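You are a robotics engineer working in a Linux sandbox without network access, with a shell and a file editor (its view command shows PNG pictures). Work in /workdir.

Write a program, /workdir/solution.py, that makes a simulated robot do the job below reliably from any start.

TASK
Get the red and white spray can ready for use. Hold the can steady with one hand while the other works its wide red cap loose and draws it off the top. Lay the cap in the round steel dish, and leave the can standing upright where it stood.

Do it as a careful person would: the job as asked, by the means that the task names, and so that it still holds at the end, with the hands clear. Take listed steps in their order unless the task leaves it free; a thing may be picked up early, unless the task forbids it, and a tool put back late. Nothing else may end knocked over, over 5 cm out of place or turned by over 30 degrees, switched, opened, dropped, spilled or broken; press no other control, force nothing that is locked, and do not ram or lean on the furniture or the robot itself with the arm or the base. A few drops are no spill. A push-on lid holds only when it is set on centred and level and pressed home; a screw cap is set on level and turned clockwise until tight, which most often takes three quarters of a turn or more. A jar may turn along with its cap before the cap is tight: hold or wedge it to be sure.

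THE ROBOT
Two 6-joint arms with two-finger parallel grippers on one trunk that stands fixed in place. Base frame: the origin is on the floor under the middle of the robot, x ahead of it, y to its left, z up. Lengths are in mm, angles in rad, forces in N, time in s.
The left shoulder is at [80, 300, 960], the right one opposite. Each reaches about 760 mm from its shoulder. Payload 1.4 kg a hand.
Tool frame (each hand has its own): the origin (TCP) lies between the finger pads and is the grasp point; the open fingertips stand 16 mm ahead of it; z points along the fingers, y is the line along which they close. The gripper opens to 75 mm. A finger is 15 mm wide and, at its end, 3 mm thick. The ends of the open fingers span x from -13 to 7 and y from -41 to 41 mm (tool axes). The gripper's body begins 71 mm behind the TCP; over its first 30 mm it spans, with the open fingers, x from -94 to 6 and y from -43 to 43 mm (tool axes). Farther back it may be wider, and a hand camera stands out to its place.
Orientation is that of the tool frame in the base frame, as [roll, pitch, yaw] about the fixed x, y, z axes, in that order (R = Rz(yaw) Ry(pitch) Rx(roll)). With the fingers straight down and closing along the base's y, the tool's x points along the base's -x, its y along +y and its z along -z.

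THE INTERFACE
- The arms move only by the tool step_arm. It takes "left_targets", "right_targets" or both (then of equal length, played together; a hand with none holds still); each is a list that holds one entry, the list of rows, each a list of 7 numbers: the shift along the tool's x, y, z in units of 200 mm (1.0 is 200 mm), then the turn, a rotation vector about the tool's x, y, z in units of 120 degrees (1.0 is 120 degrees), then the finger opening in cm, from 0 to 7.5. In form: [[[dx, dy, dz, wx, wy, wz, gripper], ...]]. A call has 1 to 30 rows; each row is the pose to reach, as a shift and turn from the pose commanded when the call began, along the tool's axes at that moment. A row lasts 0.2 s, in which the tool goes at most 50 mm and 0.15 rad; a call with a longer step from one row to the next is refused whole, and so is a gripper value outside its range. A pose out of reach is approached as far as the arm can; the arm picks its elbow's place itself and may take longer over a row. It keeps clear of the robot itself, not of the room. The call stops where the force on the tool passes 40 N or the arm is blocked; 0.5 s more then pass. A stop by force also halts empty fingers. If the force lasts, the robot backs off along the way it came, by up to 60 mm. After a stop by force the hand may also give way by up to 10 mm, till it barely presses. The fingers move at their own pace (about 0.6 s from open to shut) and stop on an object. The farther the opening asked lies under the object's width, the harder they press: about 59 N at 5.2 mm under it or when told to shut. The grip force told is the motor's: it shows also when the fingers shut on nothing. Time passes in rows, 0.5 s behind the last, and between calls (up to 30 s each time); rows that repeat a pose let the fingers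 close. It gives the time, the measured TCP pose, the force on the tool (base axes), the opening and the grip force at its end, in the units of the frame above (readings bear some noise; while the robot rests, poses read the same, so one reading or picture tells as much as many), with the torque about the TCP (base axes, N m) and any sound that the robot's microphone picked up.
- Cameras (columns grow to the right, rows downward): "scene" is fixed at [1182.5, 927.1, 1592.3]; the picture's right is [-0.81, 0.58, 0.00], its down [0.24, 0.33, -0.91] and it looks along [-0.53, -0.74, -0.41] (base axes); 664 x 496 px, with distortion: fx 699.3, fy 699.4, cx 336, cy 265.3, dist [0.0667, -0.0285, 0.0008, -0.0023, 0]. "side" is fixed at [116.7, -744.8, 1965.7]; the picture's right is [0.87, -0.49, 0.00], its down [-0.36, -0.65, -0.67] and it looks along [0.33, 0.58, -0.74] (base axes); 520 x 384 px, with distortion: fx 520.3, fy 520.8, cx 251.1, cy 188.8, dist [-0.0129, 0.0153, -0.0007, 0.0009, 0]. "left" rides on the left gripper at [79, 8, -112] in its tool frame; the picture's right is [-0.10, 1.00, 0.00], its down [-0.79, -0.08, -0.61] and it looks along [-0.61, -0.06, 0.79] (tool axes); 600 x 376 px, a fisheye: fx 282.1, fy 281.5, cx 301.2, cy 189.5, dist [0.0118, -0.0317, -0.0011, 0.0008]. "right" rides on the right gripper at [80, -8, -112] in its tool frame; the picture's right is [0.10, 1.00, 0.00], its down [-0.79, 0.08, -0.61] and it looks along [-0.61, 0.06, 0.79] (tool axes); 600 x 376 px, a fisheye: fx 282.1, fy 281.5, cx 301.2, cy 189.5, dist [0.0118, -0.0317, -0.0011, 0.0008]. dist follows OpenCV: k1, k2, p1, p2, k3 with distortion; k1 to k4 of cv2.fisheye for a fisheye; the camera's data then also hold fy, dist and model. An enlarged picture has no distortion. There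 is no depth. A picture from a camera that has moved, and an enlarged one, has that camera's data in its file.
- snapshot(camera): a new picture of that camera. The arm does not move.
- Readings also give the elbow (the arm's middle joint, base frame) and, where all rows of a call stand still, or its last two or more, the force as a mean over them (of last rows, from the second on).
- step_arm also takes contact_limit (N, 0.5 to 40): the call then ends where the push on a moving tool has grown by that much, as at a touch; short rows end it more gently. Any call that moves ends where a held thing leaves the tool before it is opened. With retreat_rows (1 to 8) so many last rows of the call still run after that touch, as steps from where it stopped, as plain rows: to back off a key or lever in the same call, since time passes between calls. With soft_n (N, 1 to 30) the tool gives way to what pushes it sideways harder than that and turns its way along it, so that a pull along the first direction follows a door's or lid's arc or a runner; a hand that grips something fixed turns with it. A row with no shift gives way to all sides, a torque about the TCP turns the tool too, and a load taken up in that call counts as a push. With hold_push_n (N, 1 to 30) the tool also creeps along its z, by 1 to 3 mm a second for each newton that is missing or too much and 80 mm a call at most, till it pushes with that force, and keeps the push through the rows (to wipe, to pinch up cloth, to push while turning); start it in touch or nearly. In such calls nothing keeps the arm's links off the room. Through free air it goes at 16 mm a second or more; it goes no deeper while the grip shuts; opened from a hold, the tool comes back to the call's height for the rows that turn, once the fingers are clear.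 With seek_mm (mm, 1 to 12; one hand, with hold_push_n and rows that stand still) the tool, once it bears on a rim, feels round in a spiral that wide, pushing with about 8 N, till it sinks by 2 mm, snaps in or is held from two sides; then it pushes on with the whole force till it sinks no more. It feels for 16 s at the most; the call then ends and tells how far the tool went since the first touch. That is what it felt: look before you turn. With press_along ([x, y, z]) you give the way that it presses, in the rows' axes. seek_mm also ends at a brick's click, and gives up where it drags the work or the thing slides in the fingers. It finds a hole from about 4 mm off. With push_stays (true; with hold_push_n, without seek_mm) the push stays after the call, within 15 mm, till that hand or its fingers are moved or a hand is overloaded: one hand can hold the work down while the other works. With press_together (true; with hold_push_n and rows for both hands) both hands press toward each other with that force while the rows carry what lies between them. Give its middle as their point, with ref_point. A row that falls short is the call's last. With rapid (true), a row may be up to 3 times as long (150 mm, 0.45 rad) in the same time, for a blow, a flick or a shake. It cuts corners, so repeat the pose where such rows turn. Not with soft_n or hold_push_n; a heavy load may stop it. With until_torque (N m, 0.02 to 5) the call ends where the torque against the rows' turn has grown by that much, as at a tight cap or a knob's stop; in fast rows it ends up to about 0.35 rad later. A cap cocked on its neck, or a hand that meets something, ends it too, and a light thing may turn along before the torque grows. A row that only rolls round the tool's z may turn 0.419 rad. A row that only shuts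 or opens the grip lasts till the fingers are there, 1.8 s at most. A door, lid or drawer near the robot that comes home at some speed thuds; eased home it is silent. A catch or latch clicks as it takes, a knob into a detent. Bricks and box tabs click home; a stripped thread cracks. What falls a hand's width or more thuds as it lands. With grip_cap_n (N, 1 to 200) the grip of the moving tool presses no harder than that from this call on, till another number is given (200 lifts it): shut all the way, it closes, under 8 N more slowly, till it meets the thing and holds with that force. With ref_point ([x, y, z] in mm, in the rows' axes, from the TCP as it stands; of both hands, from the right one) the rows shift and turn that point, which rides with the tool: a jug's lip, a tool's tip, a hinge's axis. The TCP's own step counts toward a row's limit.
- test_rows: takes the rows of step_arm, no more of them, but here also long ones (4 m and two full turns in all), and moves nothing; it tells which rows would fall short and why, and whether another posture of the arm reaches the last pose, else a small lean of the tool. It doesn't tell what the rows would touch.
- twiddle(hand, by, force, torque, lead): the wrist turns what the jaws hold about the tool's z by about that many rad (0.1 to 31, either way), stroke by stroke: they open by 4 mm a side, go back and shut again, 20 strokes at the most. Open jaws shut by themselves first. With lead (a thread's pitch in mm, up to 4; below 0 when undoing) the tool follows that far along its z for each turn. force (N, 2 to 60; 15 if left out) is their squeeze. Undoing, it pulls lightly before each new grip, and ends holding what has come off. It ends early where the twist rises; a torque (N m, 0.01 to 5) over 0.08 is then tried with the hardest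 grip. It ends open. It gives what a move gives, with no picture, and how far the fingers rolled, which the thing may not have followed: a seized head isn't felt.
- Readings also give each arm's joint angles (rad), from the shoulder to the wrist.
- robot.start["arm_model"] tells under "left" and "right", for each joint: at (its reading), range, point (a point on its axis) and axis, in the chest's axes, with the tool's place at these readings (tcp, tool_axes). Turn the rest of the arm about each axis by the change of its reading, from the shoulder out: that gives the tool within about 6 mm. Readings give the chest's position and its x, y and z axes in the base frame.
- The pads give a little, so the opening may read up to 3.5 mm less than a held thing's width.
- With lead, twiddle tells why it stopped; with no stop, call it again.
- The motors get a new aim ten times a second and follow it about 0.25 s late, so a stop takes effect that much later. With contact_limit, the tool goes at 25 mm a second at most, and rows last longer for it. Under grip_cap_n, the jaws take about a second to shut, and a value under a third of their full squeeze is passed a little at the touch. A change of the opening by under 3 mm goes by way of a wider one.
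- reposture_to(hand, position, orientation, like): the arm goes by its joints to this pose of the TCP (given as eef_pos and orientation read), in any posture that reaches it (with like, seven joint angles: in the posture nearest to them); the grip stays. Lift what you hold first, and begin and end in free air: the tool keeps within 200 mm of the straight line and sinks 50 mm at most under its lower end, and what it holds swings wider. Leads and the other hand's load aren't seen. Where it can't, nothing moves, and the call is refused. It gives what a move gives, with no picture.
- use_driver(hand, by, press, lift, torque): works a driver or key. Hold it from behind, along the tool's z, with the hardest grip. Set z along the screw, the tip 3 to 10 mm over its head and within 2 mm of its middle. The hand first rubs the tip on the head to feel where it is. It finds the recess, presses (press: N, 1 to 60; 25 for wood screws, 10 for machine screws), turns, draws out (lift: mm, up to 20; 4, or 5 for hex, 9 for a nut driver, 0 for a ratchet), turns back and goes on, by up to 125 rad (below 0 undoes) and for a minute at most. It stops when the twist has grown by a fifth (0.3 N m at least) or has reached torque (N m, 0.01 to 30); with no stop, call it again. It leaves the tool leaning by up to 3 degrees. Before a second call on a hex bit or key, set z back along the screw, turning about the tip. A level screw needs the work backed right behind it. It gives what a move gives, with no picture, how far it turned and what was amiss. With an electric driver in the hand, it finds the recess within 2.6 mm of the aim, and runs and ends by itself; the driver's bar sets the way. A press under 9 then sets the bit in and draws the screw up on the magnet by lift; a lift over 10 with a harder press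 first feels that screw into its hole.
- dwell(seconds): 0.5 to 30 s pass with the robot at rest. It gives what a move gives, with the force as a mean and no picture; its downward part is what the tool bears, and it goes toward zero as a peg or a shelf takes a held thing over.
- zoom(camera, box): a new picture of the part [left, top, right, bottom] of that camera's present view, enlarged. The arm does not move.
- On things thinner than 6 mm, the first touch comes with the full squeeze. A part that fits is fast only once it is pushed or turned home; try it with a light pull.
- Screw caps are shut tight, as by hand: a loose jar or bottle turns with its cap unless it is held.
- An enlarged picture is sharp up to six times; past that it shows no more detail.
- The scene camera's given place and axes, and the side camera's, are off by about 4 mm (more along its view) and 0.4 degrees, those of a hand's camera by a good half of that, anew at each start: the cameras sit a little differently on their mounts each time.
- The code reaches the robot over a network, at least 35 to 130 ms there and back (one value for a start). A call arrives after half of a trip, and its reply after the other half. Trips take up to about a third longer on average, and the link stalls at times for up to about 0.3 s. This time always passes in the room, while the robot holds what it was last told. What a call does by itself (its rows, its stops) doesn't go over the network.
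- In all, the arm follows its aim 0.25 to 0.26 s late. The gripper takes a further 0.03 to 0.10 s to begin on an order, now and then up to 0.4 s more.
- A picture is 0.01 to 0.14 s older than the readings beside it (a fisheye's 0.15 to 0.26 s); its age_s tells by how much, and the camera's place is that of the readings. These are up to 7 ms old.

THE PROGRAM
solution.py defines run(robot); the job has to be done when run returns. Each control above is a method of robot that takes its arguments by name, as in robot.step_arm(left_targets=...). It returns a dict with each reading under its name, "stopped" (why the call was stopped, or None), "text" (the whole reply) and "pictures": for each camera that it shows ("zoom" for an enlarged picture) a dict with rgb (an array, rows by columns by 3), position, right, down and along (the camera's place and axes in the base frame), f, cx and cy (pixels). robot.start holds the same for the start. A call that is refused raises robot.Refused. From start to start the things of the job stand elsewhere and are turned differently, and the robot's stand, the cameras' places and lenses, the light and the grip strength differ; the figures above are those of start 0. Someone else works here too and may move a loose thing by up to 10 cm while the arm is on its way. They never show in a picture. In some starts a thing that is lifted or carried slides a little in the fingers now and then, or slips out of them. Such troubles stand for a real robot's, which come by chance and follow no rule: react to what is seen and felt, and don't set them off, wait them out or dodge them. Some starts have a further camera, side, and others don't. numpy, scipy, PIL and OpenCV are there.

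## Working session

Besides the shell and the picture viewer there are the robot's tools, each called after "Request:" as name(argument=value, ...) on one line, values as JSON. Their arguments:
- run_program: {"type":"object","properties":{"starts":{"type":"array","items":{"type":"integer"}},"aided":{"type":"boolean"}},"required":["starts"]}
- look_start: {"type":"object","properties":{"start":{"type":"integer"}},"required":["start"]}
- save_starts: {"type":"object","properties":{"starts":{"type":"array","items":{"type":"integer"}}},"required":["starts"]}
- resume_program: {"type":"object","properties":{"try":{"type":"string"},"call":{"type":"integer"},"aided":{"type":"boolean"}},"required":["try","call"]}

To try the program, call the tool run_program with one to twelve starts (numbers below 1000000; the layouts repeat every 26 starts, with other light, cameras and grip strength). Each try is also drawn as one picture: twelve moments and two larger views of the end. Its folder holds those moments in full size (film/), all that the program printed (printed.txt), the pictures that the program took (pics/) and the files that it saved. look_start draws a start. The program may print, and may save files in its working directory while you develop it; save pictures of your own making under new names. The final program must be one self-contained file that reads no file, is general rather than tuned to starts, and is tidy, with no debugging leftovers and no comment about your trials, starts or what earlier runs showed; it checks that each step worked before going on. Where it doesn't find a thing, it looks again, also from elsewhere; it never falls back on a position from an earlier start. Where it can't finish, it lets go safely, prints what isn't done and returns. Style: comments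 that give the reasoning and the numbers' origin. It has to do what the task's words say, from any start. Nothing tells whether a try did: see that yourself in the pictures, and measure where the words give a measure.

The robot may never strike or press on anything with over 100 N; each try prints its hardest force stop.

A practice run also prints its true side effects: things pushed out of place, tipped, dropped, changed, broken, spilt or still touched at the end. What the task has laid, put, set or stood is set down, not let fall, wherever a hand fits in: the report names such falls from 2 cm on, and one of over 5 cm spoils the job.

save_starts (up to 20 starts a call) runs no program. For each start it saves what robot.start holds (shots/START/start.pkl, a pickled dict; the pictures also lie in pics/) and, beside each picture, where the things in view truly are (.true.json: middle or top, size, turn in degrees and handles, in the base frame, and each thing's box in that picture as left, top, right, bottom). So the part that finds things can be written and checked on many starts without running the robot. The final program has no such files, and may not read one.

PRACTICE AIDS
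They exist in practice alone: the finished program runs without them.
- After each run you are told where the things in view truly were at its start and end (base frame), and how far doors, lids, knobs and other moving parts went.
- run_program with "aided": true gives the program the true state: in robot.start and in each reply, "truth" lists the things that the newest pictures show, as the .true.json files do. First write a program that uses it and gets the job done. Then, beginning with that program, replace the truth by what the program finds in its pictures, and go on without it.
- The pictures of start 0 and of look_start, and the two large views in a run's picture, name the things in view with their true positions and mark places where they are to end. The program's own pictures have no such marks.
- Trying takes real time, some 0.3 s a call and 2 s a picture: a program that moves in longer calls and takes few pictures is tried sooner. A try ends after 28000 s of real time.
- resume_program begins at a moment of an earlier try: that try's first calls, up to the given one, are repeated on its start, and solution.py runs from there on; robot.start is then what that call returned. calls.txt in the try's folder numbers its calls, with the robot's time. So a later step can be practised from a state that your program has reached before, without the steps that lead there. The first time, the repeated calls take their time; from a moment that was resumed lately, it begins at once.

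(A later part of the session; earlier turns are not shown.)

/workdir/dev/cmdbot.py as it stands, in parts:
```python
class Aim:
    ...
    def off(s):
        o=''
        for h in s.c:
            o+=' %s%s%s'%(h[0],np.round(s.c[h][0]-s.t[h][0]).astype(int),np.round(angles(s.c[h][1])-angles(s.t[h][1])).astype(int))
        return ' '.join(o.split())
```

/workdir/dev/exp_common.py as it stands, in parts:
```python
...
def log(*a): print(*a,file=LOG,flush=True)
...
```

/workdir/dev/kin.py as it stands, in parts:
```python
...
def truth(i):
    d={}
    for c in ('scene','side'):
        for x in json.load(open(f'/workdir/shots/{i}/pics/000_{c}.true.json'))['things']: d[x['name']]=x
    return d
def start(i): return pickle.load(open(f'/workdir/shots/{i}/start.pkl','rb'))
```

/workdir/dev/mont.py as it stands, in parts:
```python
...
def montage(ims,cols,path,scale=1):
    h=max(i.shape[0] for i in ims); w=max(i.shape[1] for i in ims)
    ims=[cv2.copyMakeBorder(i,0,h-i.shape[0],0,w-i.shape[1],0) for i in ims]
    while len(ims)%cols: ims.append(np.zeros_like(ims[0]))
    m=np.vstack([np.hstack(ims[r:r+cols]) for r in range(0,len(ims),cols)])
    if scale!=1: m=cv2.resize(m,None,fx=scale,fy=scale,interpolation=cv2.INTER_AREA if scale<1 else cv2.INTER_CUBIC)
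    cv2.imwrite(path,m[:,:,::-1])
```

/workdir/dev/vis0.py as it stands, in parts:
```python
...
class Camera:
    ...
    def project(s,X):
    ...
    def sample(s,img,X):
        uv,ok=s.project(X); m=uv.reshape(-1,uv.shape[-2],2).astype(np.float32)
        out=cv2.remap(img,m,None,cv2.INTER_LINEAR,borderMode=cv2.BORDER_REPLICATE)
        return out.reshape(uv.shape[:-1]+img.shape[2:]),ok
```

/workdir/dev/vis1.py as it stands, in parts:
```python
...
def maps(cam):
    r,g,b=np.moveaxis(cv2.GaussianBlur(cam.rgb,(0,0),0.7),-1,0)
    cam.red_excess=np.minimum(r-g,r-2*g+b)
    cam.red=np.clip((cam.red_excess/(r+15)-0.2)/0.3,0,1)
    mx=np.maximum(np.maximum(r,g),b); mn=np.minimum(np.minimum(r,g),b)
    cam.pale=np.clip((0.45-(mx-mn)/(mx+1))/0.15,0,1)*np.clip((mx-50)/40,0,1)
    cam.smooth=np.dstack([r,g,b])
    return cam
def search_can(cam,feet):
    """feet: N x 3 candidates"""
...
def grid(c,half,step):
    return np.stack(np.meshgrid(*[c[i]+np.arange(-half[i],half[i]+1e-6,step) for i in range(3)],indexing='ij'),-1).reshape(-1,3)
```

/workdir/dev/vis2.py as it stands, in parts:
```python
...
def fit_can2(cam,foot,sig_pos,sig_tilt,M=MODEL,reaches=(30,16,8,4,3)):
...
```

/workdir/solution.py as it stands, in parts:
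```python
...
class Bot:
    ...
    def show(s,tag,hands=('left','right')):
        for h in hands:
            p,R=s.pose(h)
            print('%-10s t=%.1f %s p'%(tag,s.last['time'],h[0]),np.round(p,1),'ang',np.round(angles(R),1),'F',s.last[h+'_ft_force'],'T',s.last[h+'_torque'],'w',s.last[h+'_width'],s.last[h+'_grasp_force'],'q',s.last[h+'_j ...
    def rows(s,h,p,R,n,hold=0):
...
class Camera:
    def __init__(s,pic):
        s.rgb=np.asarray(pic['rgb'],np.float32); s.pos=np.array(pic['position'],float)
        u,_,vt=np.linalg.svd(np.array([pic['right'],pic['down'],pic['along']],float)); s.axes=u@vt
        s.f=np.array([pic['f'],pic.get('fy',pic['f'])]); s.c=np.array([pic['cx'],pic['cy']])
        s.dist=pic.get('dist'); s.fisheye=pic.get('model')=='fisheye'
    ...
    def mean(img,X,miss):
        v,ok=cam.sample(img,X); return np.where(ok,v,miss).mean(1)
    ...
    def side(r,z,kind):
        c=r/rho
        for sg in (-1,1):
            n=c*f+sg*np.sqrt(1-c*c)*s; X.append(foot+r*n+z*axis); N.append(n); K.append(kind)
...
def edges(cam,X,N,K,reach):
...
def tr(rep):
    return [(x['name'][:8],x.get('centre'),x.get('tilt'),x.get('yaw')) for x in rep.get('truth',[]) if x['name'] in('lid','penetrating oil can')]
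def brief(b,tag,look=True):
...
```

View /workdir/pics/g.png

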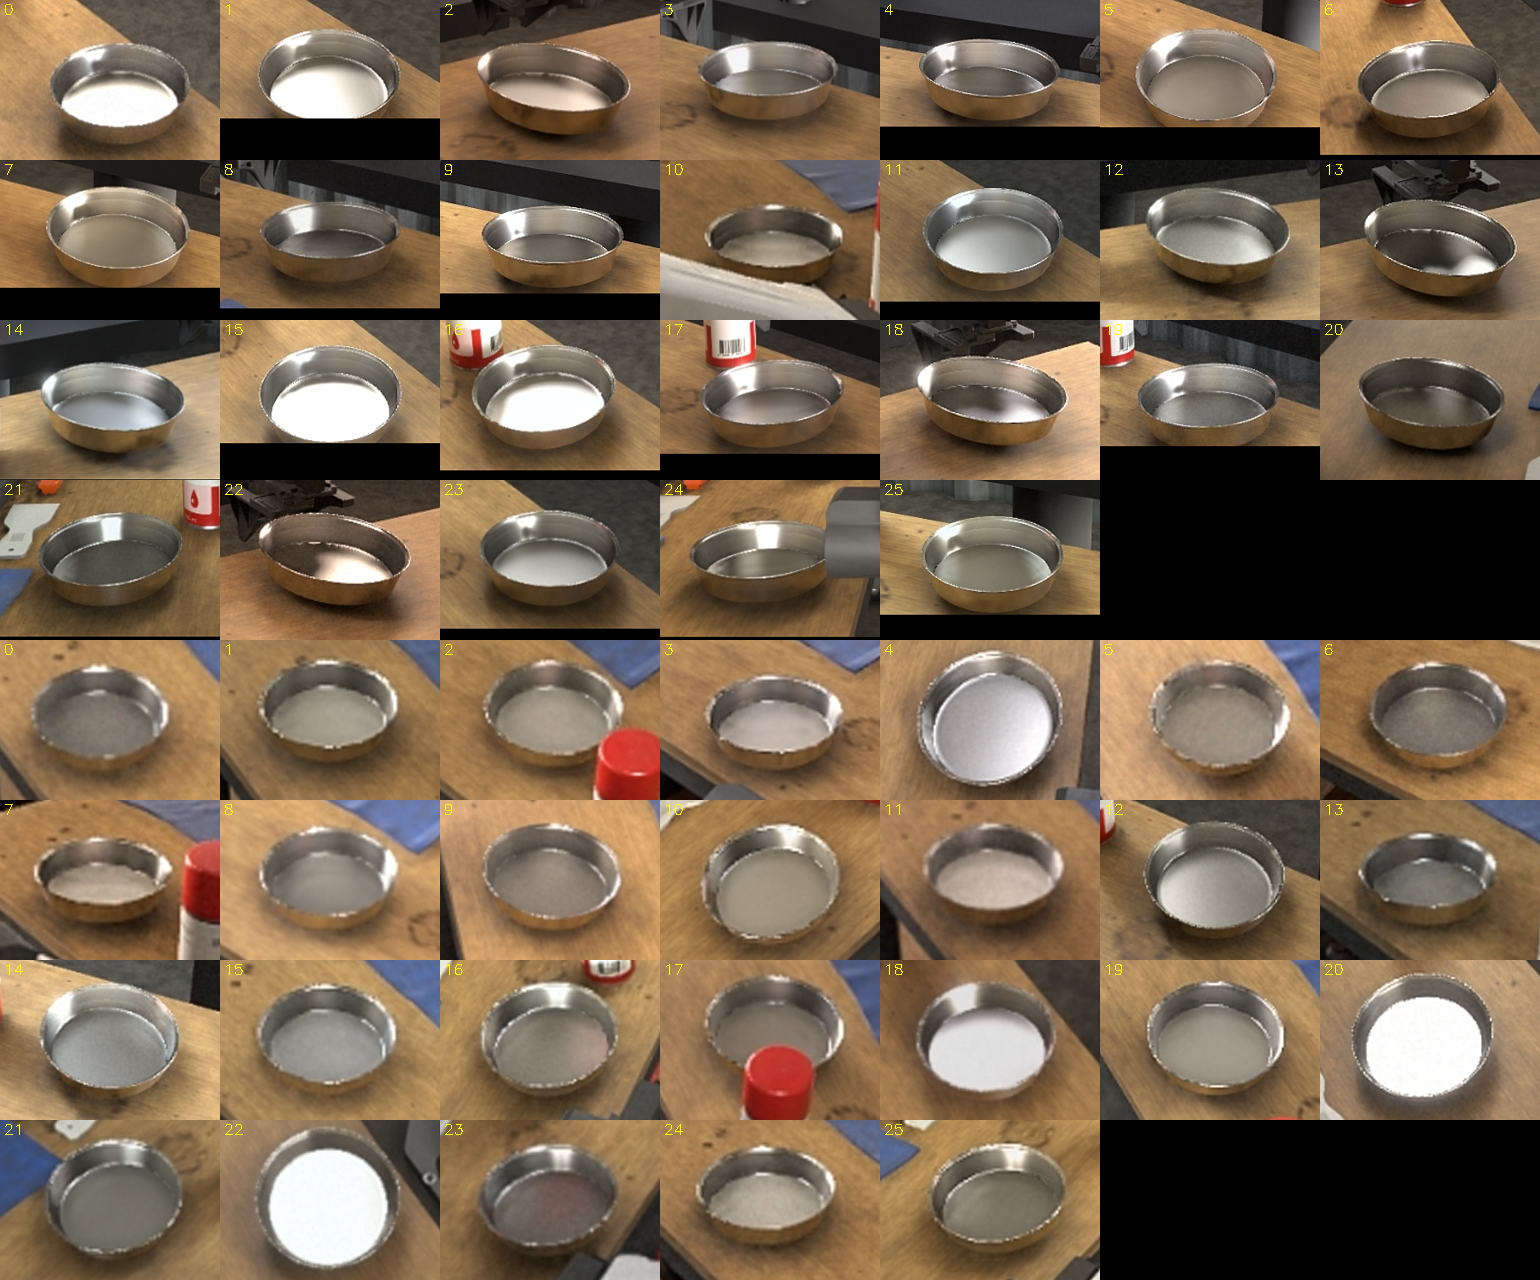

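```bash
cd /workdir/dev; cat > vis3.py <<'EOF'
from vis2 import *
BENCH=940.
def lines(cam,blur=0.8):
    im=np.log(cv2.GaussianBlur(cam.rgb,(0,0),blur)+25)
    gx=cv2.Sobel(im,cv2.CV_32F,1,0)/8; gy=cv2.Sobel(im,cv2.CV_32F,0,1)/8
    T=cv2.GaussianBlur(np.dstack([(gx*gx-gy*gy).sum(2),2*(gx*gy).sum(2),(gx*gx+gy*gy).sum(2)]),(0,0),1.0)
    return T[...,:2]/(T[...,2:]+0.06**2)
def plane(cam,O,xs,ys,z):
    P=np.stack(np.meshgrid(xs,ys,[z],indexing='ij'),-1)[:,:,0].astype(float)
    o,ok=cam.sample(O,P); uv,_=cam.project(P); w=uv[...,0]+1j*uv[...,1]
    return P,(o[...,0]+1j*o[...,1])*ok,ok,np.gradient(w,axis=0),np.gradient(w,axis=1)
def find_dish(cam,xs=np.arange(400,960,2.),ys=np.arange(-500,500,2.),n=48,r1=74,z1=42,r2=62,z2=14):
    O=lines(cam); st=xs[1]-xs[0]; out=[]
    for r,z in ((r1,z1),(r2,z2)):
        P,o,ok,dx,dy=plane(cam,O,xs,ys,BENCH+z); S=0;W=0
        for a in np.arange(n)*2*np.pi/n:
            t=-np.sin(a)*dx+np.cos(a)*dy; resp=-(o*np.conj(t*t)).real/np.maximum(abs(t)**2,1e-9)
            M=np.array([[1,0,-r*np.sin(a)/st],[0,1,-r*np.cos(a)/st]])
            w=1
            if z<z1:
                Q=P[...,:2]+r*np.array([np.cos(a),np.sin(a)]); Q=Q+(cam.pos[:2]-Q)*(z1-z)/(cam.pos[2]-BENCH-z)
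                w=np.linalg.norm(Q-P[...,:2],axis=-1)<r1-4
            S=S+w*cv2.warpAffine(resp.astype(np.float32),M,resp.shape[::-1]); W=W+w
        out.append(S/np.maximum(W,1))
    S=0.7*out[0]+0.3*out[1]
    i,j=np.unravel_index(S.argmax(),S.shape); far=np.hypot(xs[:,None]-xs[i],ys[None]-ys[j])>25
    return np.array([xs[i],ys[j]]),S[i,j],S[far].max(),out[0][i,j],out[1][i,j]
def find_can_fixed(cam):
    G=grid([650,-50,BENCH],(220,420,0),5); sc=search_can(cam,G); k=sc.argmax()
    far=np.linalg.norm(G-G[k],axis=1)>90
    f=fit_can2(cam,G[k],np.array([12,12,.01]),1e-4)
    return f,sc[k],sc[far].max()
EOF
cat > t4.py <<'EOF'
from kin import *; from vis3 import *; import time
res={}
for i in range(40):
    st=start(i); T=truth(i); o='%2d'%i
    d=T.get('steel parts dish') or T['parts dish']; d=np.array(d.get('centre',d.get('top')),float)[:2]; c=np.array(T['lid']['centre'][:2])
    for n in ('scene','side'):
        cam=maps(Camera(st['pictures'][n])); t0=time.time()
        p,s,s2,a,b=find_dish(cam); t1=time.time(); f,cs,cs2=find_can_fixed(cam); ce=f['foot'][:2]-c; res[i,n]=f['foot']
        o+=' | can %4d %4d s%.2f/%.2f q%.2f dish %4d %4d s%.2f/%.2f'%(*ce,cs,cs2,f['q'],*(p-d-ce),s,s2)
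    print(o)
print(t1-t0,time.time()-t1); pickle.dump(res,open('canfix.pkl','wb'))
EOF
python3 t4.py
```

```text
 0 | can    8   36 s0.81/0.08 q0.75 dish   -1   -9 s0.75/0.31 | can   -9    6 s0.73/0.04 q0.90 dish   -1   -5 s0.54/0.30
 1 | can    3    4 s0.85/0.10 q0.80 dish    1   -1 s0.72/0.27 | can    4   10 s0.80/0.05 q0.93 dish   -1   -1 s0.70/0.33
 2 | can   12   -8 s0.61/0.13 q0.88 dish    1   -6 s0.77/0.29 | can    6    2 s0.77/0.05 q0.92 dish    1    0 s0.67/0.34
 3 | can    1   -2 s0.99/0.44 q0.97 dish    1    3 s0.72/0.41 | can   -2   -5 s0.82/0.15 q0.89 dish    0   -3 s0.70/0.35
 4 | can   -1    3 s0.95/0.38 q0.74 dish    2   -5 s0.81/0.33 | can   -3    1 s0.79/0.06 q0.87 dish    2    0 s0.79/0.45
 5 | can    3    0 s0.66/0.18 q0.93 dish    3    0 s0.70/0.24 | can    6   -4 s0.64/0.02 q0.87 dish    2   -3 s0.56/0.36
 6 | can    5   23 s0.77/0.22 q0.70 dish    0   -5 s0.74/0.26 | can    7   -5 s0.80/0.10 q0.75 dish    2    0 s0.64/0.36
 7 | can  -12    0 s0.70/0.17 q0.71 dish    5    3 s0.72/0.25 | can   -8    3 s0.83/0.07 q0.79 dish    0    0 s0.66/0.40
 8 | can    0    2 s1.00/0.42 q0.96 dish    6    0 s0.68/0.29 | can    0    1 s0.75/0.02 q0.75 dish   -3   -2 s0.53/0.32
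 9 | can    9   11 s0.91/0.38 q0.74 dish    3   -1 s0.84/0.33 | can    0    1 s0.71/0.09 q0.67 dish    3   -1 s0.63/0.31
10 | can   -8  -15 s0.87/0.08 q0.75 dish    5   -3 s0.71/0.45 | can   -7    6 s0.78/0.23 q0.87 dish   -3   -1 s0.68/0.33
11 | can   -5    2 s0.85/0.07 q0.76 dish    2    0 s0.76/0.31 | can    5    3 s0.81/0.07 q0.92 dish    1   -3 s0.72/0.34
12 | can   -7    7 s0.76/0.05 q0.73 dish    1    0 s0.79/0.26 | can   -1    4 s0.68/0.08 q0.94 dish    0    1 s0.73/0.38
13 | can   12    0 s0.71/0.08 q0.79 dish    4   -5 s0.78/0.33 | can   -2    1 s0.83/0.14 q0.88 dish    3   -1 s0.59/0.38
14 | can   14   -6 s0.85/0.13 q0.90 dish    0   -3 s0.75/0.27 | can    2    0 s0.75/0.10 q0.91 dish    0    0 s0.68/0.30
15 | can   -2    3 s0.85/0.08 q0.83 dish    4   -2 s0.76/0.23 | can   -3    0 s0.78/0.03 q0.94 dish    0   -3 s0.71/0.34
16 | can    0  -10 s0.85/0.22 q0.89 dish    2    2 s0.77/0.34 | can    0    2 s0.80/0.24 q0.82 dish    0    1 s0.70/0.31
17 | can    0    7 s0.95/0.28 q0.70 dish    3    1 s0.70/0.31 | can    6    7 s0.74/0.03 q0.88 dish    1   -2 s0.46/0.31
18 | can    2   -1 s0.78/0.12 q0.94 dish   -1   -1 s0.75/0.32 | can    4    2 s0.73/0.07 q0.87 dish    4    0 s0.79/0.39
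19 | can    7    9 s0.98/0.34 q0.73 dish    4   -1 s0.74/0.36 | can    3   -1 s0.75/0.02 q0.85 dish    0    0 s0.71/0.37
20 | can    0   -7 s0.71/0.09 q0.88 dish    0    0 s0.74/0.35 | can    4   -5 s0.76/0.08 q0.81 dish    3    1 s0.83/0.42
21 | can    0   -2 s0.85/0.20 q0.55 dish    0    2 s0.64/0.33 | can   -6    0 s0.76/0.03 q0.93 dish   -2    0 s0.61/0.34
22 | can   -2    0 s0.36/0.12 q0.92 dish    0    0 s0.75/0.32 | can    2   -1 s0.68/0.09 q0.90 dish    0    1 s0.78/0.43
23 | can   -2   -5 s0.85/0.15 q0.79 dish    1    2 s0.75/0.26 | can    0    2 s0.84/0.21 q0.91 dish   -3    2 s0.59/0.32
24 | can    7  -10 s0.67/0.42 q0.76 dish    0   15 s0.58/0.41 | can    0    5 s0.77/0.08 q0.87 dish    0    0 s0.72/0.41
25 | can    9    5 s0.74/0.16 q0.99 dish   -1    0 s0.78/0.30 | can   -8   -5 s0.82/0.16 q0.89 dish   -3    3 s0.67/0.34
26 | can    0    1 s0.58/0.14 q0.96 dish    0    0 s0.79/0.28 | can   -5    0 s0.79/0.07 q0.94 dish    0   -4 s0.65/0.45
27 | can   -1   -5 s0.87/0.09 q0.89 dish    2   -7 s0.46/0.36 | can   -6   12 s0.76/0.07 q0.89 dish   -2    0 s0.64/0.35
28 | can    8  -26 s0.85/0.31 q0.88 dish   -2    7 s0.61/0.36 | can   -7   -3 s0.74/0.10 q0.91 dish   -2   -3 s0.75/0.36
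29 | can    0    2 s0.98/0.36 q0.78 dish    1    0 s0.67/0.27 | can   -7   -2 s0.75/0.02 q0.91 dish    0   -2 s0.70/0.35
30 | can  -22  -16 s0.76/0.14 q0.83 dish    9   12 s0.74/0.24 | can   -2   -1 s0.82/0.06 q0.85 dish    1    1 s0.77/0.44
31 | can  -16  -13 s0.79/0.19 q0.73 dish    7    5 s0.64/0.26 | can   -3    0 s0.64/0.02 q0.91 dish    2   -2 s0.65/0.32
32 | can   -9   -8 s0.75/0.20 q0.98 dish    3    2 s0.73/0.24 | can    6   -1 s0.82/0.18 q1.00 dish   -2    1 s0.61/0.33
33 | can   -2    6 s0.71/0.06 q0.81 dish    0    2 s0.76/0.26 | can   -5    1 s0.77/0.08 q0.94 dish    0   -2 s0.71/0.33
34 | can    0    3 s0.70/0.45 q0.69 dish   -2    5 s0.69/0.31 | can   -5   -1 s0.83/0.06 q0.78 dish    0   -1 s0.73/0.35
35 | can   14   21 s0.88/0.36 q0.80 dish   -5  -11 s0.77/0.31 | can    4    6 s0.64/0.10 q0.96 dish    0    0 s0.68/0.37
36 | can    2   17 s0.89/0.26 q0.97 dish    0    0 s0.51/0.38 | can    4    4 s0.83/0.15 q0.89 dish    2    2 s0.78/0.38
37 | can   -5   -2 s0.85/0.22 q0.88 dish    2    2 s0.75/0.26 | can   -4   -1 s0.83/0.14 q0.92 dish    3   -4 s0.68/0.36
38 | can    6   -1 s0.82/0.06 q0.89 dish    1   -2 s0.83/0.26 | can    4    1 s0.87/0.16 q0.79 dish    1    0 s0.83/0.36
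39 | can   -6   16 s0.90/0.16 q0.56 dish    0    3 s0.67/0.40 | can   10    1 s0.82/0.21 q0.90 dish    4   -3 s0.72/0.37
0.8757615089416504 0.27991342544555664
```

```bash
cd /workdir/dev; cat > t5.py <<'EOF'
from kin import *; from vis3 import *; from mont import *
res=pickle.load(open('canfix.pkl','rb')); ims=[]
for n in ('scene','side'):
  for i in range(26):
    st=start(i); T=truth(i); c=np.array(T['lid']['centre'][:2]); cam=maps(Camera(st['pictures'][n])); off=res[i,n][:2]-c
    xs=np.arange(700,400,-2.); ys=c[1]+np.arange(220,-220,-2.)
    P=np.stack(np.meshgrid(xs+off[0],ys+off[1],[BENCH],indexing='ij'),-1)[:,:,0]
    im,ok=cam.sample(cam.rgb,P); im=(im*ok[...,None]).astype(np.uint8).copy()
    for e in (480,530,580): cv2.line(im,(0,(700-e)//2),(12,(700-e)//2),(0,255,0),1); cv2.line(im,(208,(700-e)//2),(220,(700-e)//2),(0,255,0),1)
    cv2.putText(im,str(i),(3,14),0,0.5,(255,255,0),1); ims.append(im)
montage(ims,7,'/workdir/pics/g.png',1)
EOF
python3 t5.py
```

```text
(no output)
```

View /workdir/pics/g.png

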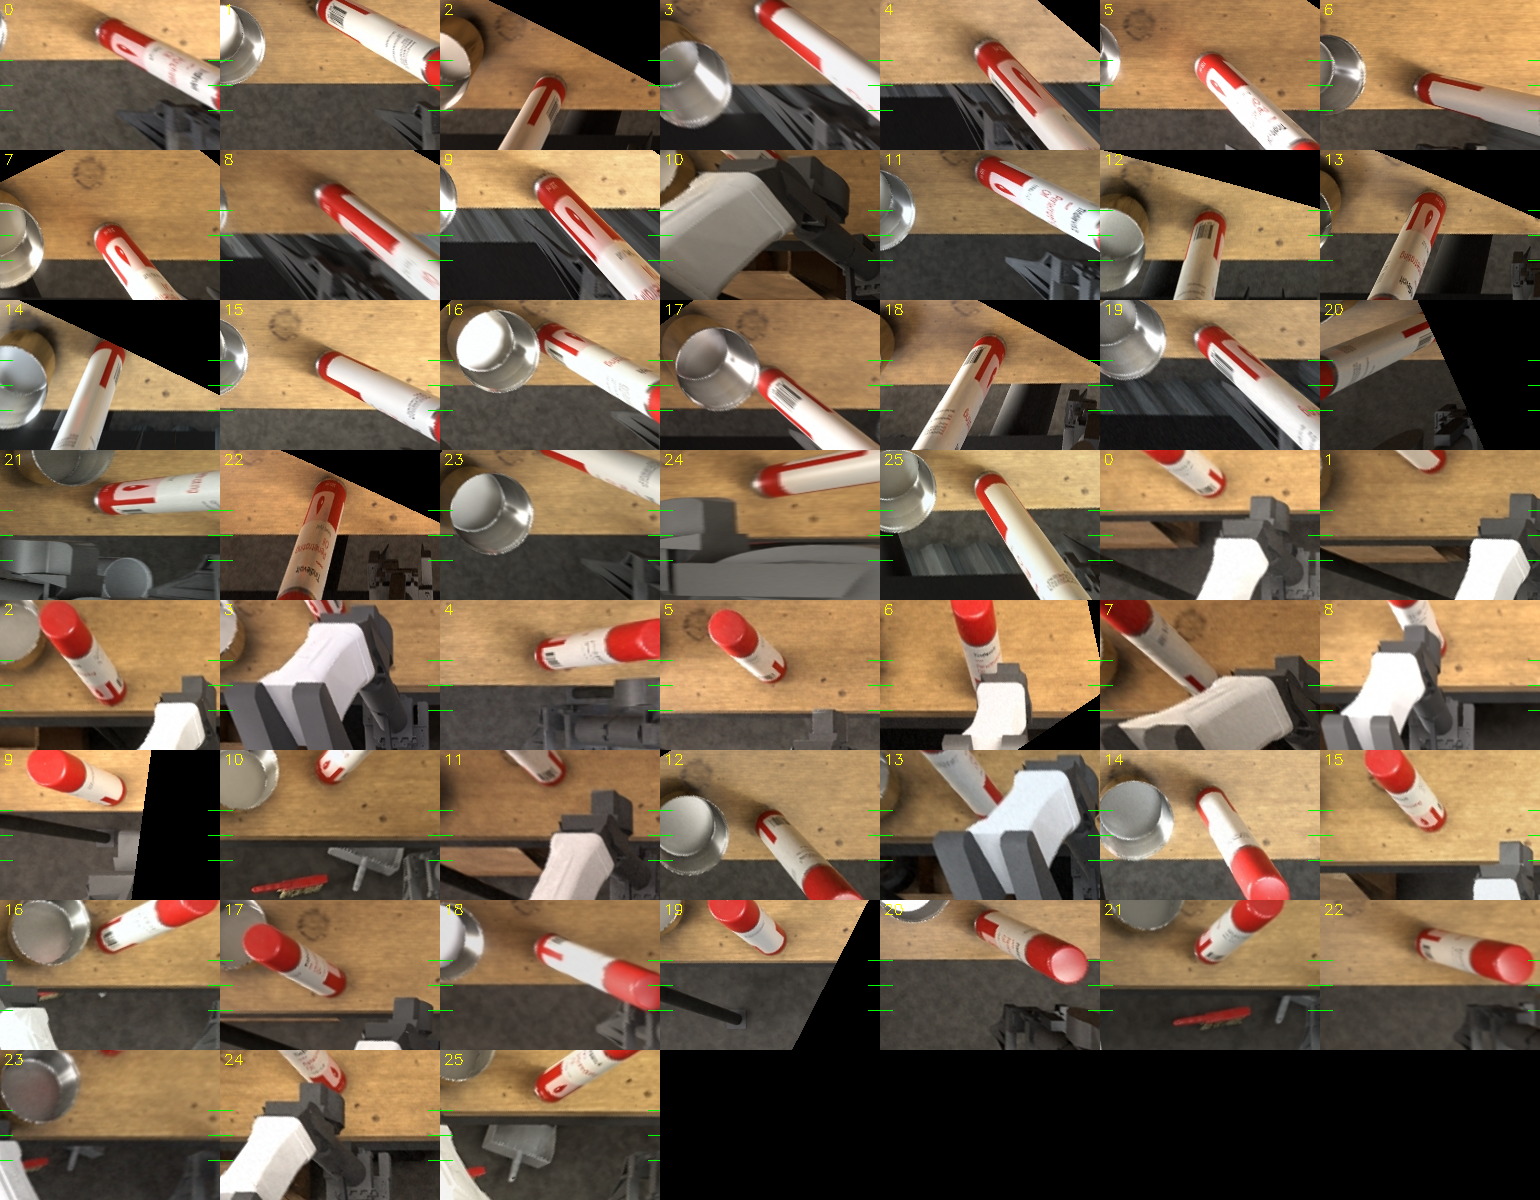

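```bash
mkdir -p /workdir/src; cd /workdir/src; cat > a_head.py <<'EOF'
"""Draw the cap off the spray can, lay it in the steel dish, leave the can where it stood.

The right hand holds the can and the left hand takes the cap. The arms cannot reach down on
the can from above, so both come in nearly level. The fingers are tall plates, and the two
hands clear each other only when the right one grips near the can's foot. Its camera then hangs
lower than the bench top, which is possible only near the front edge. A can that stands farther
in, or beyond the left hand's reach, is therefore set at the edge first and put back afterwards.

Lengths are in mm and angles in rad, in the base frame. A pose is a 4 x 4 matrix.
"""
import cv2
import numpy as np
from scipy.ndimage import maximum_filter1d
from scipy.spatial.transform import Rotation

DEG = np.pi / 180
UP = np.array([0.0, 0.0, 1.0])

# The workplace, as measured. Heights of things count from the bench top.
BENCH = 940.0
BENCH_THICKNESS = 25.0
CAN_RADIUS = 32.5
CAP_BOTTOM, CAP_TOP = 130.0, 175.0
DISH_RADIUS, DISH_RIM = 74.0, 42.0
DISH_FLOOR_RADIUS, DISH_FLOOR = 62.0, 14.0


class Trouble(Exception):
    """A step did not work."""


def unit(v):
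    return v / np.linalg.norm(v, axis=-1, keepdims=True)


def heading(v):
    return np.arctan2(v[1], v[0])


def level(azimuth):
    return np.array([np.cos(azimuth), np.sin(azimuth), 0.0])


def make_pose(position, axes):
    pose = np.eye(4)
    pose[:3, :3], pose[:3, 3] = axes, position
    return pose


def shifted(pose, by):
    return make_pose(pose[:3, 3] + by, pose[:3, :3])


def turning(rotvec, about):
    """The motion that turns things about a point."""
    turn = Rotation.from_rotvec(rotvec).as_matrix()
    return make_pose(about - turn @ about, turn)


def apply(pose, point):
    return pose[:3, :3] @ point + pose[:3, 3]


def facing(spot, azimuth, short, height, pitch):
    """A hand that points at a spot on the bench from `short` before it, its jaws side by side."""
    z = level(azimuth) * np.cos(pitch) - UP * np.sin(pitch)
    y = np.cross(UP, level(azimuth))
    position = np.r_[spot[:2], BENCH + height] - short * level(azimuth)
    return make_pose(position, np.column_stack([np.cross(y, z), y, z]))


def grid(middle, half, step):
    """Points that fill a box."""
    ticks = [m + step * np.arange(-(h // step), h // step + 1) for m, h in zip(middle, half)]
    return np.stack(np.meshgrid(*ticks, indexing="ij"), -1).reshape(-1, 3)

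EOF
cat > b_vision.py <<'EOF'

# ---------------------------------------------------------------------------------------------
# Seeing
# ---------------------------------------------------------------------------------------------

class View:
    """A picture, the camera that took it, and maps of the colours that matter."""

    def __init__(self, picture):
        u, _, vt = np.linalg.svd(np.array([picture[k] for k in ("right", "down", "along")], float))
        self.pose = make_pose(picture["position"], (u @ vt).T)
        self.focal = np.array([picture["f"], picture.get("fy", picture["f"])])
        self.centre = np.array([picture["cx"], picture["cy"]]) - 0.5
        self.dist = picture.get("dist")
        self.fisheye = picture.get("model") == "fisheye"

        self.rgb = cv2.GaussianBlur(np.asarray(picture["rgb"], np.float32), (0, 0), 0.7)
        r, g, b = np.moveaxis(self.rgb, -1, 0)
        top, low = self.rgb.max(-1), self.rgb.min(-1)
        # Wood falls evenly from red through green to blue (1 : 0.78 : 0.55); the paint drops at
        # once (1 : 0.26 : 0.26). So r - 2g + b is near zero on wood under any light.
        self.redness = np.minimum(r - g, r - 2 * g + b)
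        self.red = np.clip((self.redness / (r + 15) - 0.2) / 0.3, 0, 1)
        self.pale = (np.clip((0.45 - (top - low) / (top + 1)) / 0.15, 0, 1)
                     * np.clip((top - 50) / 40, 0, 1))
        self.wood = np.clip(((r - b) / (r + 30) - 0.12) / 0.15, 0, 1) * (1 - self.red)

    @property
    def position(self):
        return self.pose[:3, 3]

    def project(self, points):
        """Pixels of points, and which of them lie in the picture."""
        x, y, z = np.moveaxis((points - self.position) @ self.pose[:3, :3], -1, 0)
        radius = np.maximum(np.hypot(x, y), 1e-9)
        angle = np.arctan2(radius, z)
        # The lens formulas hold only within the field of view.
        ahead = angle < (1.05 if self.fisheye else 0.85)
        if self.fisheye:
            gain = angle * np.polyval([*self.dist[::-1], 1], angle ** 2) / radius
            a, b = x * gain, y * gain
        else:
            z = np.where(ahead, z, 1e9)
            a, b = x / z, y / z
            if self.dist is not None:
                k1, k2, p1, p2, k3 = self.dist
                r2 = a * a + b * b
                gain = np.polyval([k3, k2, k1, 1], r2)
                a, b = (a * gain + 2 * p1 * a * b + p2 * (r2 + 2 * a * a),
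                        b * gain + p1 * (r2 + 2 * b * b) + 2 * p2 * a * b)
        pixels = np.stack([a, b], -1) * self.focal + self.centre
        inside = ((pixels >= 0) & (pixels <= np.array(self.rgb.shape[1::-1]) - 1)).all(-1)
        return pixels, ahead & inside

    def sample(self, image, points):
        """What an image shows at a table of points, and which of them are in view."""
        pixels, seen = self.project(points)
        pixels = pixels.astype(np.float32)
        # cv2.remap takes fewer than 32768 rows at a time.
        parts = [cv2.remap(image, pixels[i:i + 30000], None, cv2.INTER_LINEAR,
                           borderMode=cv2.BORDER_REPLICATE) for i in range(0, len(pixels), 30000)]
        return np.concatenate(parts), seen

    def share(self, image, feet, angles, heights, radius, unseen=0.0):
        """Mean of an image over a patch of an upright cylinder, for each foot point.

        The angles, in degrees, count from the side that faces the camera.
        """
        front = unit((self.position - feet) * [1, 1, 0])[:, None]
        angle, height = (m.reshape(1, -1, 1) for m in np.meshgrid(np.radians(angles), heights))
        around = np.cos(angle) * front + np.sin(angle) * np.cross(UP, front)
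        value, seen = self.sample(image, feet[:, None] + radius * around + height * UP)
        return np.where(seen, value, unseen).mean(1)


def can_likeness(view, feet):
    """For each foot point, 0 to 1: red on top of white, and red neither wider nor higher."""
    cap = view.share(view.red, feet, [-55, -25, 0, 25, 55], [135, 152, 169], 33)
    score = np.zeros(len(feet))
    feet = feet[cap > 0.2]
    if len(feet):
        body = view.share(view.pale, feet, [-50, -20, 20, 50], [90, 108, 122], 33, unseen=0.3)
        beside = view.share(view.red, feet, [-90, 90], [135, 152, 169], 41)
        above = view.share(view.red, feet, [-30, 0, 30, 150, 180, 210], [184], 33)
        score[cap > 0.2] = cap[cap > 0.2] * body * (1 - 0.6 * beside) * (1 - 0.3 * above)
    return score


def can_outline(view, foot, axis):
    """Points on the can's outline, their outward normals and weights, and which bound red."""
    offset = view.position - foot
    eye_height = offset @ axis
    reach = np.linalg.norm(offset - eye_height * axis)
    front = unit(offset - eye_height * axis)
    across = np.cross(axis, front)
    rows = []

    def sides(radius, heights, weight, red):
        for sign in (-1, 1):
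            normal = radius / reach * front + sign * np.sqrt(1 - (radius / reach) ** 2) * across
            rows.extend((foot + radius * normal + h * axis, normal, weight, red) for h in heights)

    def arc(radius, height, middle, count, outward, weight):
        for angle in np.radians(middle + np.linspace(-60, 60, count)):
            radial = np.cos(angle) * front + np.sin(angle) * across
            point = foot + radius * radial + height * axis
            normal = unit(np.cross(point - view.position, np.cross(axis, radial)))
            rows.append((point, normal * np.sign(normal @ axis) * outward, weight, True))

    # The cap tapers from radius 32.8 to a rounded top of 30.5. The label ends in a red band
    # 3.5 over the bench. Arcs weigh most, as they alone tell the height and the lean.
    sides(32.6, np.linspace(134, 147, 4), 0.8, True)
    sides(32.2, np.linspace(151, 168, 5), 0.8, True)
    arc(32.8, CAP_BOTTOM, 0, 11, -1, 1.5)
    arc(30.5, CAP_TOP, 180 if eye_height > CAP_TOP else 0, 9, 1, 1.2)
    sides(CAN_RADIUS, np.linspace(18, 120, 18), 0.4, False)
    sides(CAN_RADIUS, (6, 9, 12), 0.8, True)
    arc(CAN_RADIUS, 3.5, 0, 9, -1, 2.0)
    return [np.array(column) for column in zip(*rows)]


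def edge_profiles(view, points, normals, red, reach, pixel):
    """Across each outline point: offsets, edge strength, and how well red ends there."""
    step = max(pixel / 2, 0.25)
    count = int(np.ceil(reach / step)) + 2
    offsets = step * np.arange(-count, count + 1)
    lines = points[:, None] + normals[:, None] * offsets[:, None]
    colour, seen = view.sample(view.rgb, lines)
    redness, _ = view.sample(view.redness, lines)
    beyond, _ = view.sample(view.red, lines + normals[:, None] * (3 * pixel + 1))
    within, _ = view.sample(view.red, lines - normals[:, None] * (2 * pixel + 2))
    seen, beyond, within = seen[:, 2:-2], beyond[:, 2:-2], within[:, 2:-2]
    # Steps count relative to the brightness: a quarter of it, or 0.15 in redness, is a clear edge.
    bright = colour.max(-1)[:, 2:-2] + 30
    any_step = np.linalg.norm(colour[:, 4:] - colour[:, :-4], axis=-1) / (0.25 * bright)
    red_step = np.maximum(redness[:, :-4] - redness[:, 4:], 0) / (0.15 * bright)
    strength = np.where(red[:, None], red_step * (1 - 0.8 * beyond), any_step) * seen
    return offsets[2:-2], strength, (within - 1.5 * beyond) * seen * red[:, None], seen


def best_change(offsets, strength, region, weights, slopes, prior, spread, pixel):
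    """The change of pose that lays the outline on the most edges, by narrowing random search.

    Print on the label and things behind the can give many false edges, among which a plain
    descent would stick.
    """
    random = np.random.default_rng(0)
    step, span = offsets[1] - offsets[0], offsets[-1] / 5
    peaks = np.tanh(strength) * (strength >= maximum_filter1d(strength, 5, axis=1))
    # Draw changes in a measure in which one unit moves the outline by about 1 mm.
    metric = slopes.T @ slopes / len(slopes) + np.diag((3 / spread) ** 2)
    scale = np.linalg.cholesky(np.linalg.inv(metric)).T
    changes = np.vstack([np.zeros(5), random.normal(size=(6000, 5)) @ scale * span])
    for blur in np.geomspace(max(0.8 * span, pixel), max(0.7 * pixel, 0.4), 6):
        width = int(np.ceil(2 * blur / step))
        table = np.max([np.roll(peaks, k, 1) * np.exp(-0.5 * (k * step / blur) ** 2)
                        for k in range(-width, width + 1)], axis=0)
        table = (table + 0.7 * region) * weights[:, None]
        index = np.rint((changes @ slopes.T - offsets[0]) / step).astype(int)
        score = table[np.arange(len(table)), index.clip(0, len(offsets) - 1)].sum(1)
        score -= 0.5 * (((changes - prior) / spread) ** 2).sum(1)
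        best = changes[np.argsort(-score)[:60]]
        jitter = random.normal(size=(2400, 5)) @ scale * blur / 2
        changes = np.vstack([best, np.repeat(best, 40, 0) + jitter])
    return best[0]


def fit_can(view, guess, spread):
    """The can's foot and axis, and the share of its outline that lies on edges.

    `spread` tells how far x, y, z and the two leans may be from an upright can at `guess`.
    """
    start = state = np.r_[guess, 0.0, 0.0]
    for reach in (30, 16, 8, 4, 3):
        foot, axis = state[:3], unit(np.r_[state[3:], 1])
        points, normals, weights, red = can_outline(view, foot, axis)
        pixel = np.linalg.norm(points - view.position, axis=1).mean() / view.focal[0]
        offsets, strength, region, seen = edge_profiles(view, points, normals, red, reach, pixel)
        arms = points - foot
        slopes = np.c_[normals, normals[:, :2] * arms[:, 2:] - normals[:, 2:] * arms[:, :2]]
        prior = start - state
        change = best_change(offsets, strength, region, weights, slopes, prior, spread, pixel)
        base, state = state, state + change

    # Polish on the nearest edges, placed to a part of a pixel.
    noise = max(0.6 * pixel, 0.4)
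    rows = np.arange(len(points))
    peaks = strength * (strength >= maximum_filter1d(strength, 3, axis=1))
    for _ in range(3):
        nearness = np.exp(-0.5 * ((offsets - (slopes @ change)[:, None]) / (3 * noise)) ** 2)
        index = (peaks * nearness).argmax(1).clip(1, len(offsets) - 2)
        a, b, c = (strength[rows, index + k] for k in (-1, 0, 1))
        part = np.clip(0.5 * (a - c) / np.minimum(a - 2 * b + c, -1e-6), -1, 1)
        found = offsets[index] + part * (offsets[1] - offsets[0])
        miss = (found - slopes @ change) / (1.5 * noise)
        trust = (b > 0.25) * weights * np.tanh(b) / (noise * (1 + miss ** 2)) ** 2
        change = np.linalg.solve(slopes.T @ (slopes * trust[:, None]) + np.diag(spread ** -2.0),
                                 slopes.T @ (trust * found) + prior / spread ** 2)
    on_edge = (b > 0.25) & (abs(found - slopes @ change) < 2 * noise)
    state = base + change
    quality = on_edge.sum() / max(seen[:, len(offsets) // 2].sum(), len(points) / 2)
    return state[:3], unit(np.r_[state[3:], 1]), quality


def find_can(view, near, half):
    """The can's foot and axis within `half` of a place, or None."""
    feet = grid(near, half, 6)
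    score = can_likeness(view, feet)
    # A fixed camera is true enough to take the can as upright on the bench. A hand's is not.
    spread = np.array([30, 30, 30, 0.08, 0.08] if view.fisheye else [12, 12, 0.01, 1e-4, 1e-4])
    for _ in range(3):
        best = score.argmax()
        if score[best] < 0.25:
            break
        foot, axis, quality = fit_can(view, feet[best], spread)
        DBG('can', score[best], quality, foot, axis, feet[best])
        if quality > 0.5:
            return foot, axis
        score[np.linalg.norm(feet - feet[best], axis=1) < 50] = 0
    return None


def ring_scores(view, lines, xs, ys, height, radius, under_rim):
    """For each centre (x, y), -1 to 1: how well the picture's lines run along a level circle."""
    plane = np.stack(np.meshgrid(xs, ys, [height], indexing="ij"), -1)[:, :, 0]
    direction, seen = view.sample(lines, plane)
    direction = (direction @ [1, 1j]) * seen
    along_x, along_y = np.gradient(view.project(plane)[0] @ [1, 1j])
    step, total, count = xs[1] - xs[0], 0.0, 0.0
    for angle in np.arange(48) * 2 * np.pi / 48:
        cos, sin = np.cos(angle), np.sin(angle)
        tangent = cos * along_y - sin * along_x
        match = -(direction * np.conj(tangent ** 2)).real / np.maximum(abs(tangent) ** 2, 1e-9)
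        to_centre = np.array([[1, 0, -radius * sin / step], [0, 1, -radius * cos / step]])
        # A point inside the dish counts only if the line of sight clears the rim.
        radial = radius * np.array([cos, sin])
        rise = (view.position[:2] - plane[..., :2] - radial) / (view.position[2] - height)
        shown = np.linalg.norm(radial + under_rim * rise, axis=-1) <= DISH_RADIUS + 0.1
        total += shown * cv2.warpAffine(match.astype(np.float32), to_centre, match.shape[::-1])
        count += shown
    return total / np.maximum(count, 1)


def find_dish(view, near, half, lifts=(0,)):
    """The dish's foot and a score, by the circles of its rim and floor.

    Steel takes any colour from white to brown, so only its edges tell. `lifts` are the errors
    of height to allow for.
    """
    shade = np.log(view.rgb + 25)
    gx, gy = (cv2.Sobel(shade, cv2.CV_32F, *order) / 8 for order in ((1, 0), (0, 1)))
    tensor = np.dstack([t.sum(2) for t in (gx * gx - gy * gy, 2 * gx * gy, gx * gx + gy * gy)])
    tensor = cv2.GaussianBlur(tensor, (0, 0), 1.0)
    # The doubled angle of the local gradient; it fades below 6 % a pixel, as in wood grain.
    lines = tensor[..., :2] / (tensor[..., 2:] + 0.06 ** 2)
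    xs, ys = (near[k] + np.arange(-half[k] - DISH_RADIUS, half[k] + DISH_RADIUS, 2.5) for k in (0, 1))
    found = []
    for lift in lifts:
        base = BENCH + lift
        score = (0.7 * ring_scores(view, lines, xs, ys, base + DISH_RIM, DISH_RADIUS, 0)
                 + 0.3 * ring_scores(view, lines, xs, ys, base + DISH_FLOOR, DISH_FLOOR_RADIUS,
                                     DISH_RIM - DISH_FLOOR))
        i, j = np.unravel_index(score.argmax(), score.shape)
        found.append((np.array([xs[i], ys[j], base]), score[i, j]))
    DBG('dish', max(found, key=lambda item: item[1]))
    return max(found, key=lambda item: item[1])


def edge_distance(view, foot):
    """How far the bench's front edge lies before a point on it, or None.

    The edge is the straight line where wood gives way to the dark below. Seen from the robot's
    side that is the lower edge of the bench top.
    """
    distance = np.arange(20.0, 320.0, 2.0)[:, None, None]
    sideways = np.arange(-220.0, 221.0, 8.0)[None, :, None]
    best = (0.0, None)
    for slant in np.arange(-9, 9.1, 1.0) * DEG:
        inward = level(slant)
        top = foot - distance * inward + sideways * np.cross(UP, inward)
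        from_front = ((top - view.position) @ inward > 0)[..., None]
        rim = top - BENCH_THICKNESS * UP * from_front
        across = 3 * (inward + UP * from_front)
        inner, seen_inner = view.sample(view.wood, rim + across)
        outer, seen_outer = view.sample(view.wood, rim - across)
        surface = sum(view.sample(view.wood, top + d * inward)[0] for d in (8, 20, 40)) / 3
        score = ((inner - outer) * surface * seen_inner * seen_outer).mean(1)
        score = np.convolve(score, np.ones(3) / 3, "same")
        best = max(best, (score.max(), distance.flat[score.argmax()], slant / DEG), key=lambda item: item[0])
    DBG('edge', best)
    return best[1] if best[0] > 0.15 else None

EOF
cat > c_arms.py <<'EOF'

# ---------------------------------------------------------------------------------------------
# Moving
# ---------------------------------------------------------------------------------------------

OPEN, SHUT = 7.5, 0.0
# From the arm model: the wrist axes cross at this point of the tool frame, 74 beyond the end
# of the forearm; the shoulder's hinge is 20 off its upright axis; the two long links make 516.
WRIST = np.array([-44.0, 0.0, -166.0])
WRIST_LINK, SHOULDER_OFFSET, ARM_LENGTH = 74.0, 20.0, 516.0
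# N m per rad, fitted to how far the hand gives under a known pull: about 8 mm and 1 degree a N.
JOINT_STIFFNESS = {0: 80.0, 1: 80.0, 3: 80.0, 4: 40.0, 5: 10.0, 6: 10.0}
# Lower corners of the hand camera in the tool frame: the lowest part of a level hand.
CAMERA_CORNERS = np.array([[99.0, 0.0, -120.0], [85.0, 0.0, -102.0]])


class Hand:
    """One arm: where it is read to be, where it truly is, and where it was told to be."""

    def __init__(self, rig, name):
        self.rig, self.name = rig, name
        self.model = rig.robot.start["arm_model"][name]
        self.shoulder = np.array(self.model["point"][0]) * [1, 1, 0] + rig.reading["chest position"]
        self.error = np.eye(4)      # the true tool frame within the read one, learnt by looking
        self.aim = self.read_pose
        self.opening = OPEN

    @property
    def read_pose(self):
        axes = Rotation.from_euler("xyz", self.rig.reading[self.name + "_orientation"])
        return make_pose(self.rig.reading[self.name + "_eef_pos"], axes.as_matrix())

    @property
    def pose(self):
        return self.read_pose @ self.error

    @property
    def position(self):
        return self.pose[:3, 3]

    @property
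    def holds(self):
        """Can and cap are both 66 wide; the pads give up to 3.5."""
        return self.opening == SHUT and 58 < self.rig.reading[self.name + "_width"] < 70

    def correct(self, motion):
        """Learn that the hand truly is where `motion` takes the pose believed so far."""
        self.error = np.linalg.inv(self.read_pose) @ motion @ self.pose

    def slack(self, pose):
        """How much farther the arm could stretch at a pose; below zero it is out of reach."""
        wrist = apply(pose, WRIST) - self.shoulder
        outward = level(heading(wrist))
        link = unit(outward * (pose[:3, 2] @ outward) + UP * pose[2, 2])
        return ARM_LENGTH - np.linalg.norm(wrist - WRIST_LINK * link - SHOULDER_OFFSET * outward)

    def give(self):
        """Shift and turn of the aim that add 1 N upward at the TCP and no other load."""
        angles, chain, axes, points = self.rig.reading[self.name + "_joint angles"], np.eye(4), [], []
        for joint in JOINT_STIFFNESS:
            axis, point = (np.array(self.model[key][joint], float) for key in ("axis", "point"))
            axes.append(chain[:3, :3] @ axis)
            points.append(apply(chain, point))
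            chain = chain @ turning(axis * (angles[joint] - self.model["at"][joint]), point)
        levers = np.cross(axes, apply(chain, np.array(self.model["tcp"])) - np.array(points))
        turns = levers[:, 2] / 1000 / list(JOINT_STIFFNESS.values())
        return turns @ levers, turns @ np.array(axes)

    def loaded_aim(self, force, aim=None):
        """The aim at which a hand that cannot move bears upward with `force` more."""
        aim = self.aim if aim is None else aim
        shift, turn = self.give()
        return shifted(turning(force * turn, aim[:3, 3]) @ aim, force * shift)

    def move(self, target, speed=150.0, within=None):
        """Go straight to a true pose; with `within`, correct until the TCP is that near.

        The soft joints rest off their aim, so the aim is moved by what is still missing.
        """
        for attempt in range(5 if within else 1):
            now, wanted = self.read_pose, target @ np.linalg.inv(self.error)
            shift = wanted[:3, 3] - now[:3, 3]
            if attempt:
                miss = np.linalg.norm(shift)
                if miss < within:
                    break
                shift *= min(1, 15 / miss)      # a blocked hand shall not lean on anything
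            axes = wanted[:3, :3] @ now[:3, :3].T @ self.aim[:3, :3]
            self.rig.step({self: make_pose(self.aim[:3, 3] + shift, axes)}, speed)
        DBG('move', self, target)
        if within and np.linalg.norm(self.position - target[:3, 3]) > within + 7:
            raise Trouble(f"the {self.name} hand did not get to its place")

    def set_jaws(self, opening):
        self.opening = opening
        self.rig.step({self: self.aim}, rest=3)
        DBG('jaws', self)


class Rig:
    """The robot: its newest readings, its hands and its cameras."""

    def __init__(self, robot):
        self.robot, self.reading = robot, robot.start
        self.left, self.right = Hand(self, "left"), Hand(self, "right")
        self.fixed_cameras = [c for c in ("side", "scene") if c in robot.start["pictures"]]

    def step(self, aims, speed=150.0, rest=1):
        """Take the hands' aims in a straight line to new ones."""
        changes = {}
        for hand, aim in aims.items():
            change = np.linalg.inv(hand.aim) @ aim
            changes[hand] = (change[:3, 3], Rotation.from_matrix(change[:3, :3]).as_rotvec())
        # A row lasts 0.2 s and may hold 50 mm and 0.15 rad; 0.12 rad leaves room for rounding.
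        count = max(max(np.linalg.norm(shift) / (0.2 * speed), np.linalg.norm(turn) / 0.12)
                    for shift, turn in changes.values())
        count = int(np.clip(np.ceil(count), 1, 30 - rest))
        parts = [k / count for k in range(1, count + 1)] + [1.0] * rest
        targets = {hand.name + "_targets":
                   [[[*(part * shift / 200), *(part * turn / (120 * DEG)), hand.opening]
                     for part in parts]] for hand, (shift, turn) in changes.items()}
        self.reading = self.robot.step_arm(**targets)
        stopped = self.reading["stopped"]
        for hand, aim in aims.items():
            hand.aim = hand.read_pose if stopped else aim
        if stopped:
            raise Trouble(f"a move was stopped ({stopped})")

    def view(self, hand):
        """A picture from a hand's camera, placed where the hand is believed to be."""
        view = View(self.robot.snapshot(camera=hand.name)["pictures"][hand.name])
        view.pose = hand.pose @ np.linalg.inv(hand.read_pose) @ view.pose
        return view

    def fixed_view(self, camera):
        return View(self.robot.snapshot(camera=camera)["pictures"][camera])

EOF
cat > dbg.py <<'EOF'

import pickle, traceback
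_LOG=open('log.txt','w'); np.set_printoptions(precision=2,suppress=True,linewidth=200)
def _ang(P):
    z=P[:3,2]; az=heading(z); p=-np.arcsin(z[2]); M=facing(np.zeros(3),az,0,0,p)[:3,:3].T@P[:3,:3]
    return np.round(np.array([az,p,np.arctan2(M[1,0],M[0,0])])/DEG,1)
def _f(x):
    if isinstance(x,Hand):
        r=x.rig.reading
        return 't%.0f %s %s %s w%.1f F%s lead%s'%(r['time'],x.name[0],np.round(x.position,1),_ang(x.pose),r[x.name+'_width'],np.round(r[x.name+'_ft_force']).astype(int),np.round(x.aim[:3,3]-x.read_pose[:3,3]).astype(int))
    if isinstance(x,np.ndarray) and x.shape==(4,4): return '-> %s %s'%(np.round(x[:3,3],1),_ang(x))
    if isinstance(x,(float,np.floating)): return '%.2f'%x
    if isinstance(x,(tuple,list)): return '('+' '.join(_f(y) for y in x)+')'
    return str(x)
def DBG(*a): print(' '.join(' '.join(_f(x) for x in a).split()).replace('[ ','['),file=_LOG,flush=True)
class _Spy:
    def __init__(s,r): s._r=r; s._k=0; s.start=r.start; s.Refused=r.Refused
    def step_arm(s,**kw):
        r=s._r.step_arm(**kw)
        x=[l for l in r['text'].split('\n') if 'sound' in l or 'short' in l or 'heard' in l]
        if r['stopped'] or x: DBG('!!',r['stopped'],x)
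        return r
    def snapshot(s,**kw):
        r=s._r.snapshot(**kw); s._k+=1; pickle.dump(r,open('s%02d_%s.pkl'%(s._k,kw['camera']),'wb'))
        DBG('snap',s._k,kw['camera'],[(x['name'][:5],x.get('centre'),x.get('tilt')) for x in r.get('truth',[]) if x['name'] in('lid','penetrating oil can','steel parts dish')])
        return r
    def __getattr__(s,n): return getattr(s._r,n)
_run=run
def run(robot):
    try: _run(_Spy(robot))
    except Exception: DBG(traceback.format_exc()); raise
EOF
cat > mk.sh <<'EOF'
#!/bin/bash
cd /workdir/src; cat a_head.py b_vision.py c_arms.py ${1:-d_job.py} dbg.py > ../solution.py
EOF
chmod +x mk.sh
cat > x_over.py <<'EOF'
def run(robot):
    rig=Rig(robot); L,R=rig.left,rig.right
    can=None
    for c in rig.fixed_cameras:
        f=find_can(View(robot.start['pictures'][c]),np.array([650,-50,BENCH]),(220,420,0))
        if f: can=f[0]; break
    x=R.position[0]
    rig.step({h:facing(np.array([x-20,h.shoulder[1]]),0,0,120,60*DEG) for h in (L,R)})
    az=heading(can-R.shoulder)
    R.move(facing(can,az,220,180,52*DEG))
    v=rig.view(R); f=find_can(v,can,(130,130,54))
    R.move(facing(can,az,130,125,14*DEG))
    v=rig.view(R); f=find_can(v,can,(130,130,54))
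EOF
./mk.sh x_over.py; python3 -c "import ast;ast.parse(open('/workdir/solution.py').read())"
```

```text
(no output)
```

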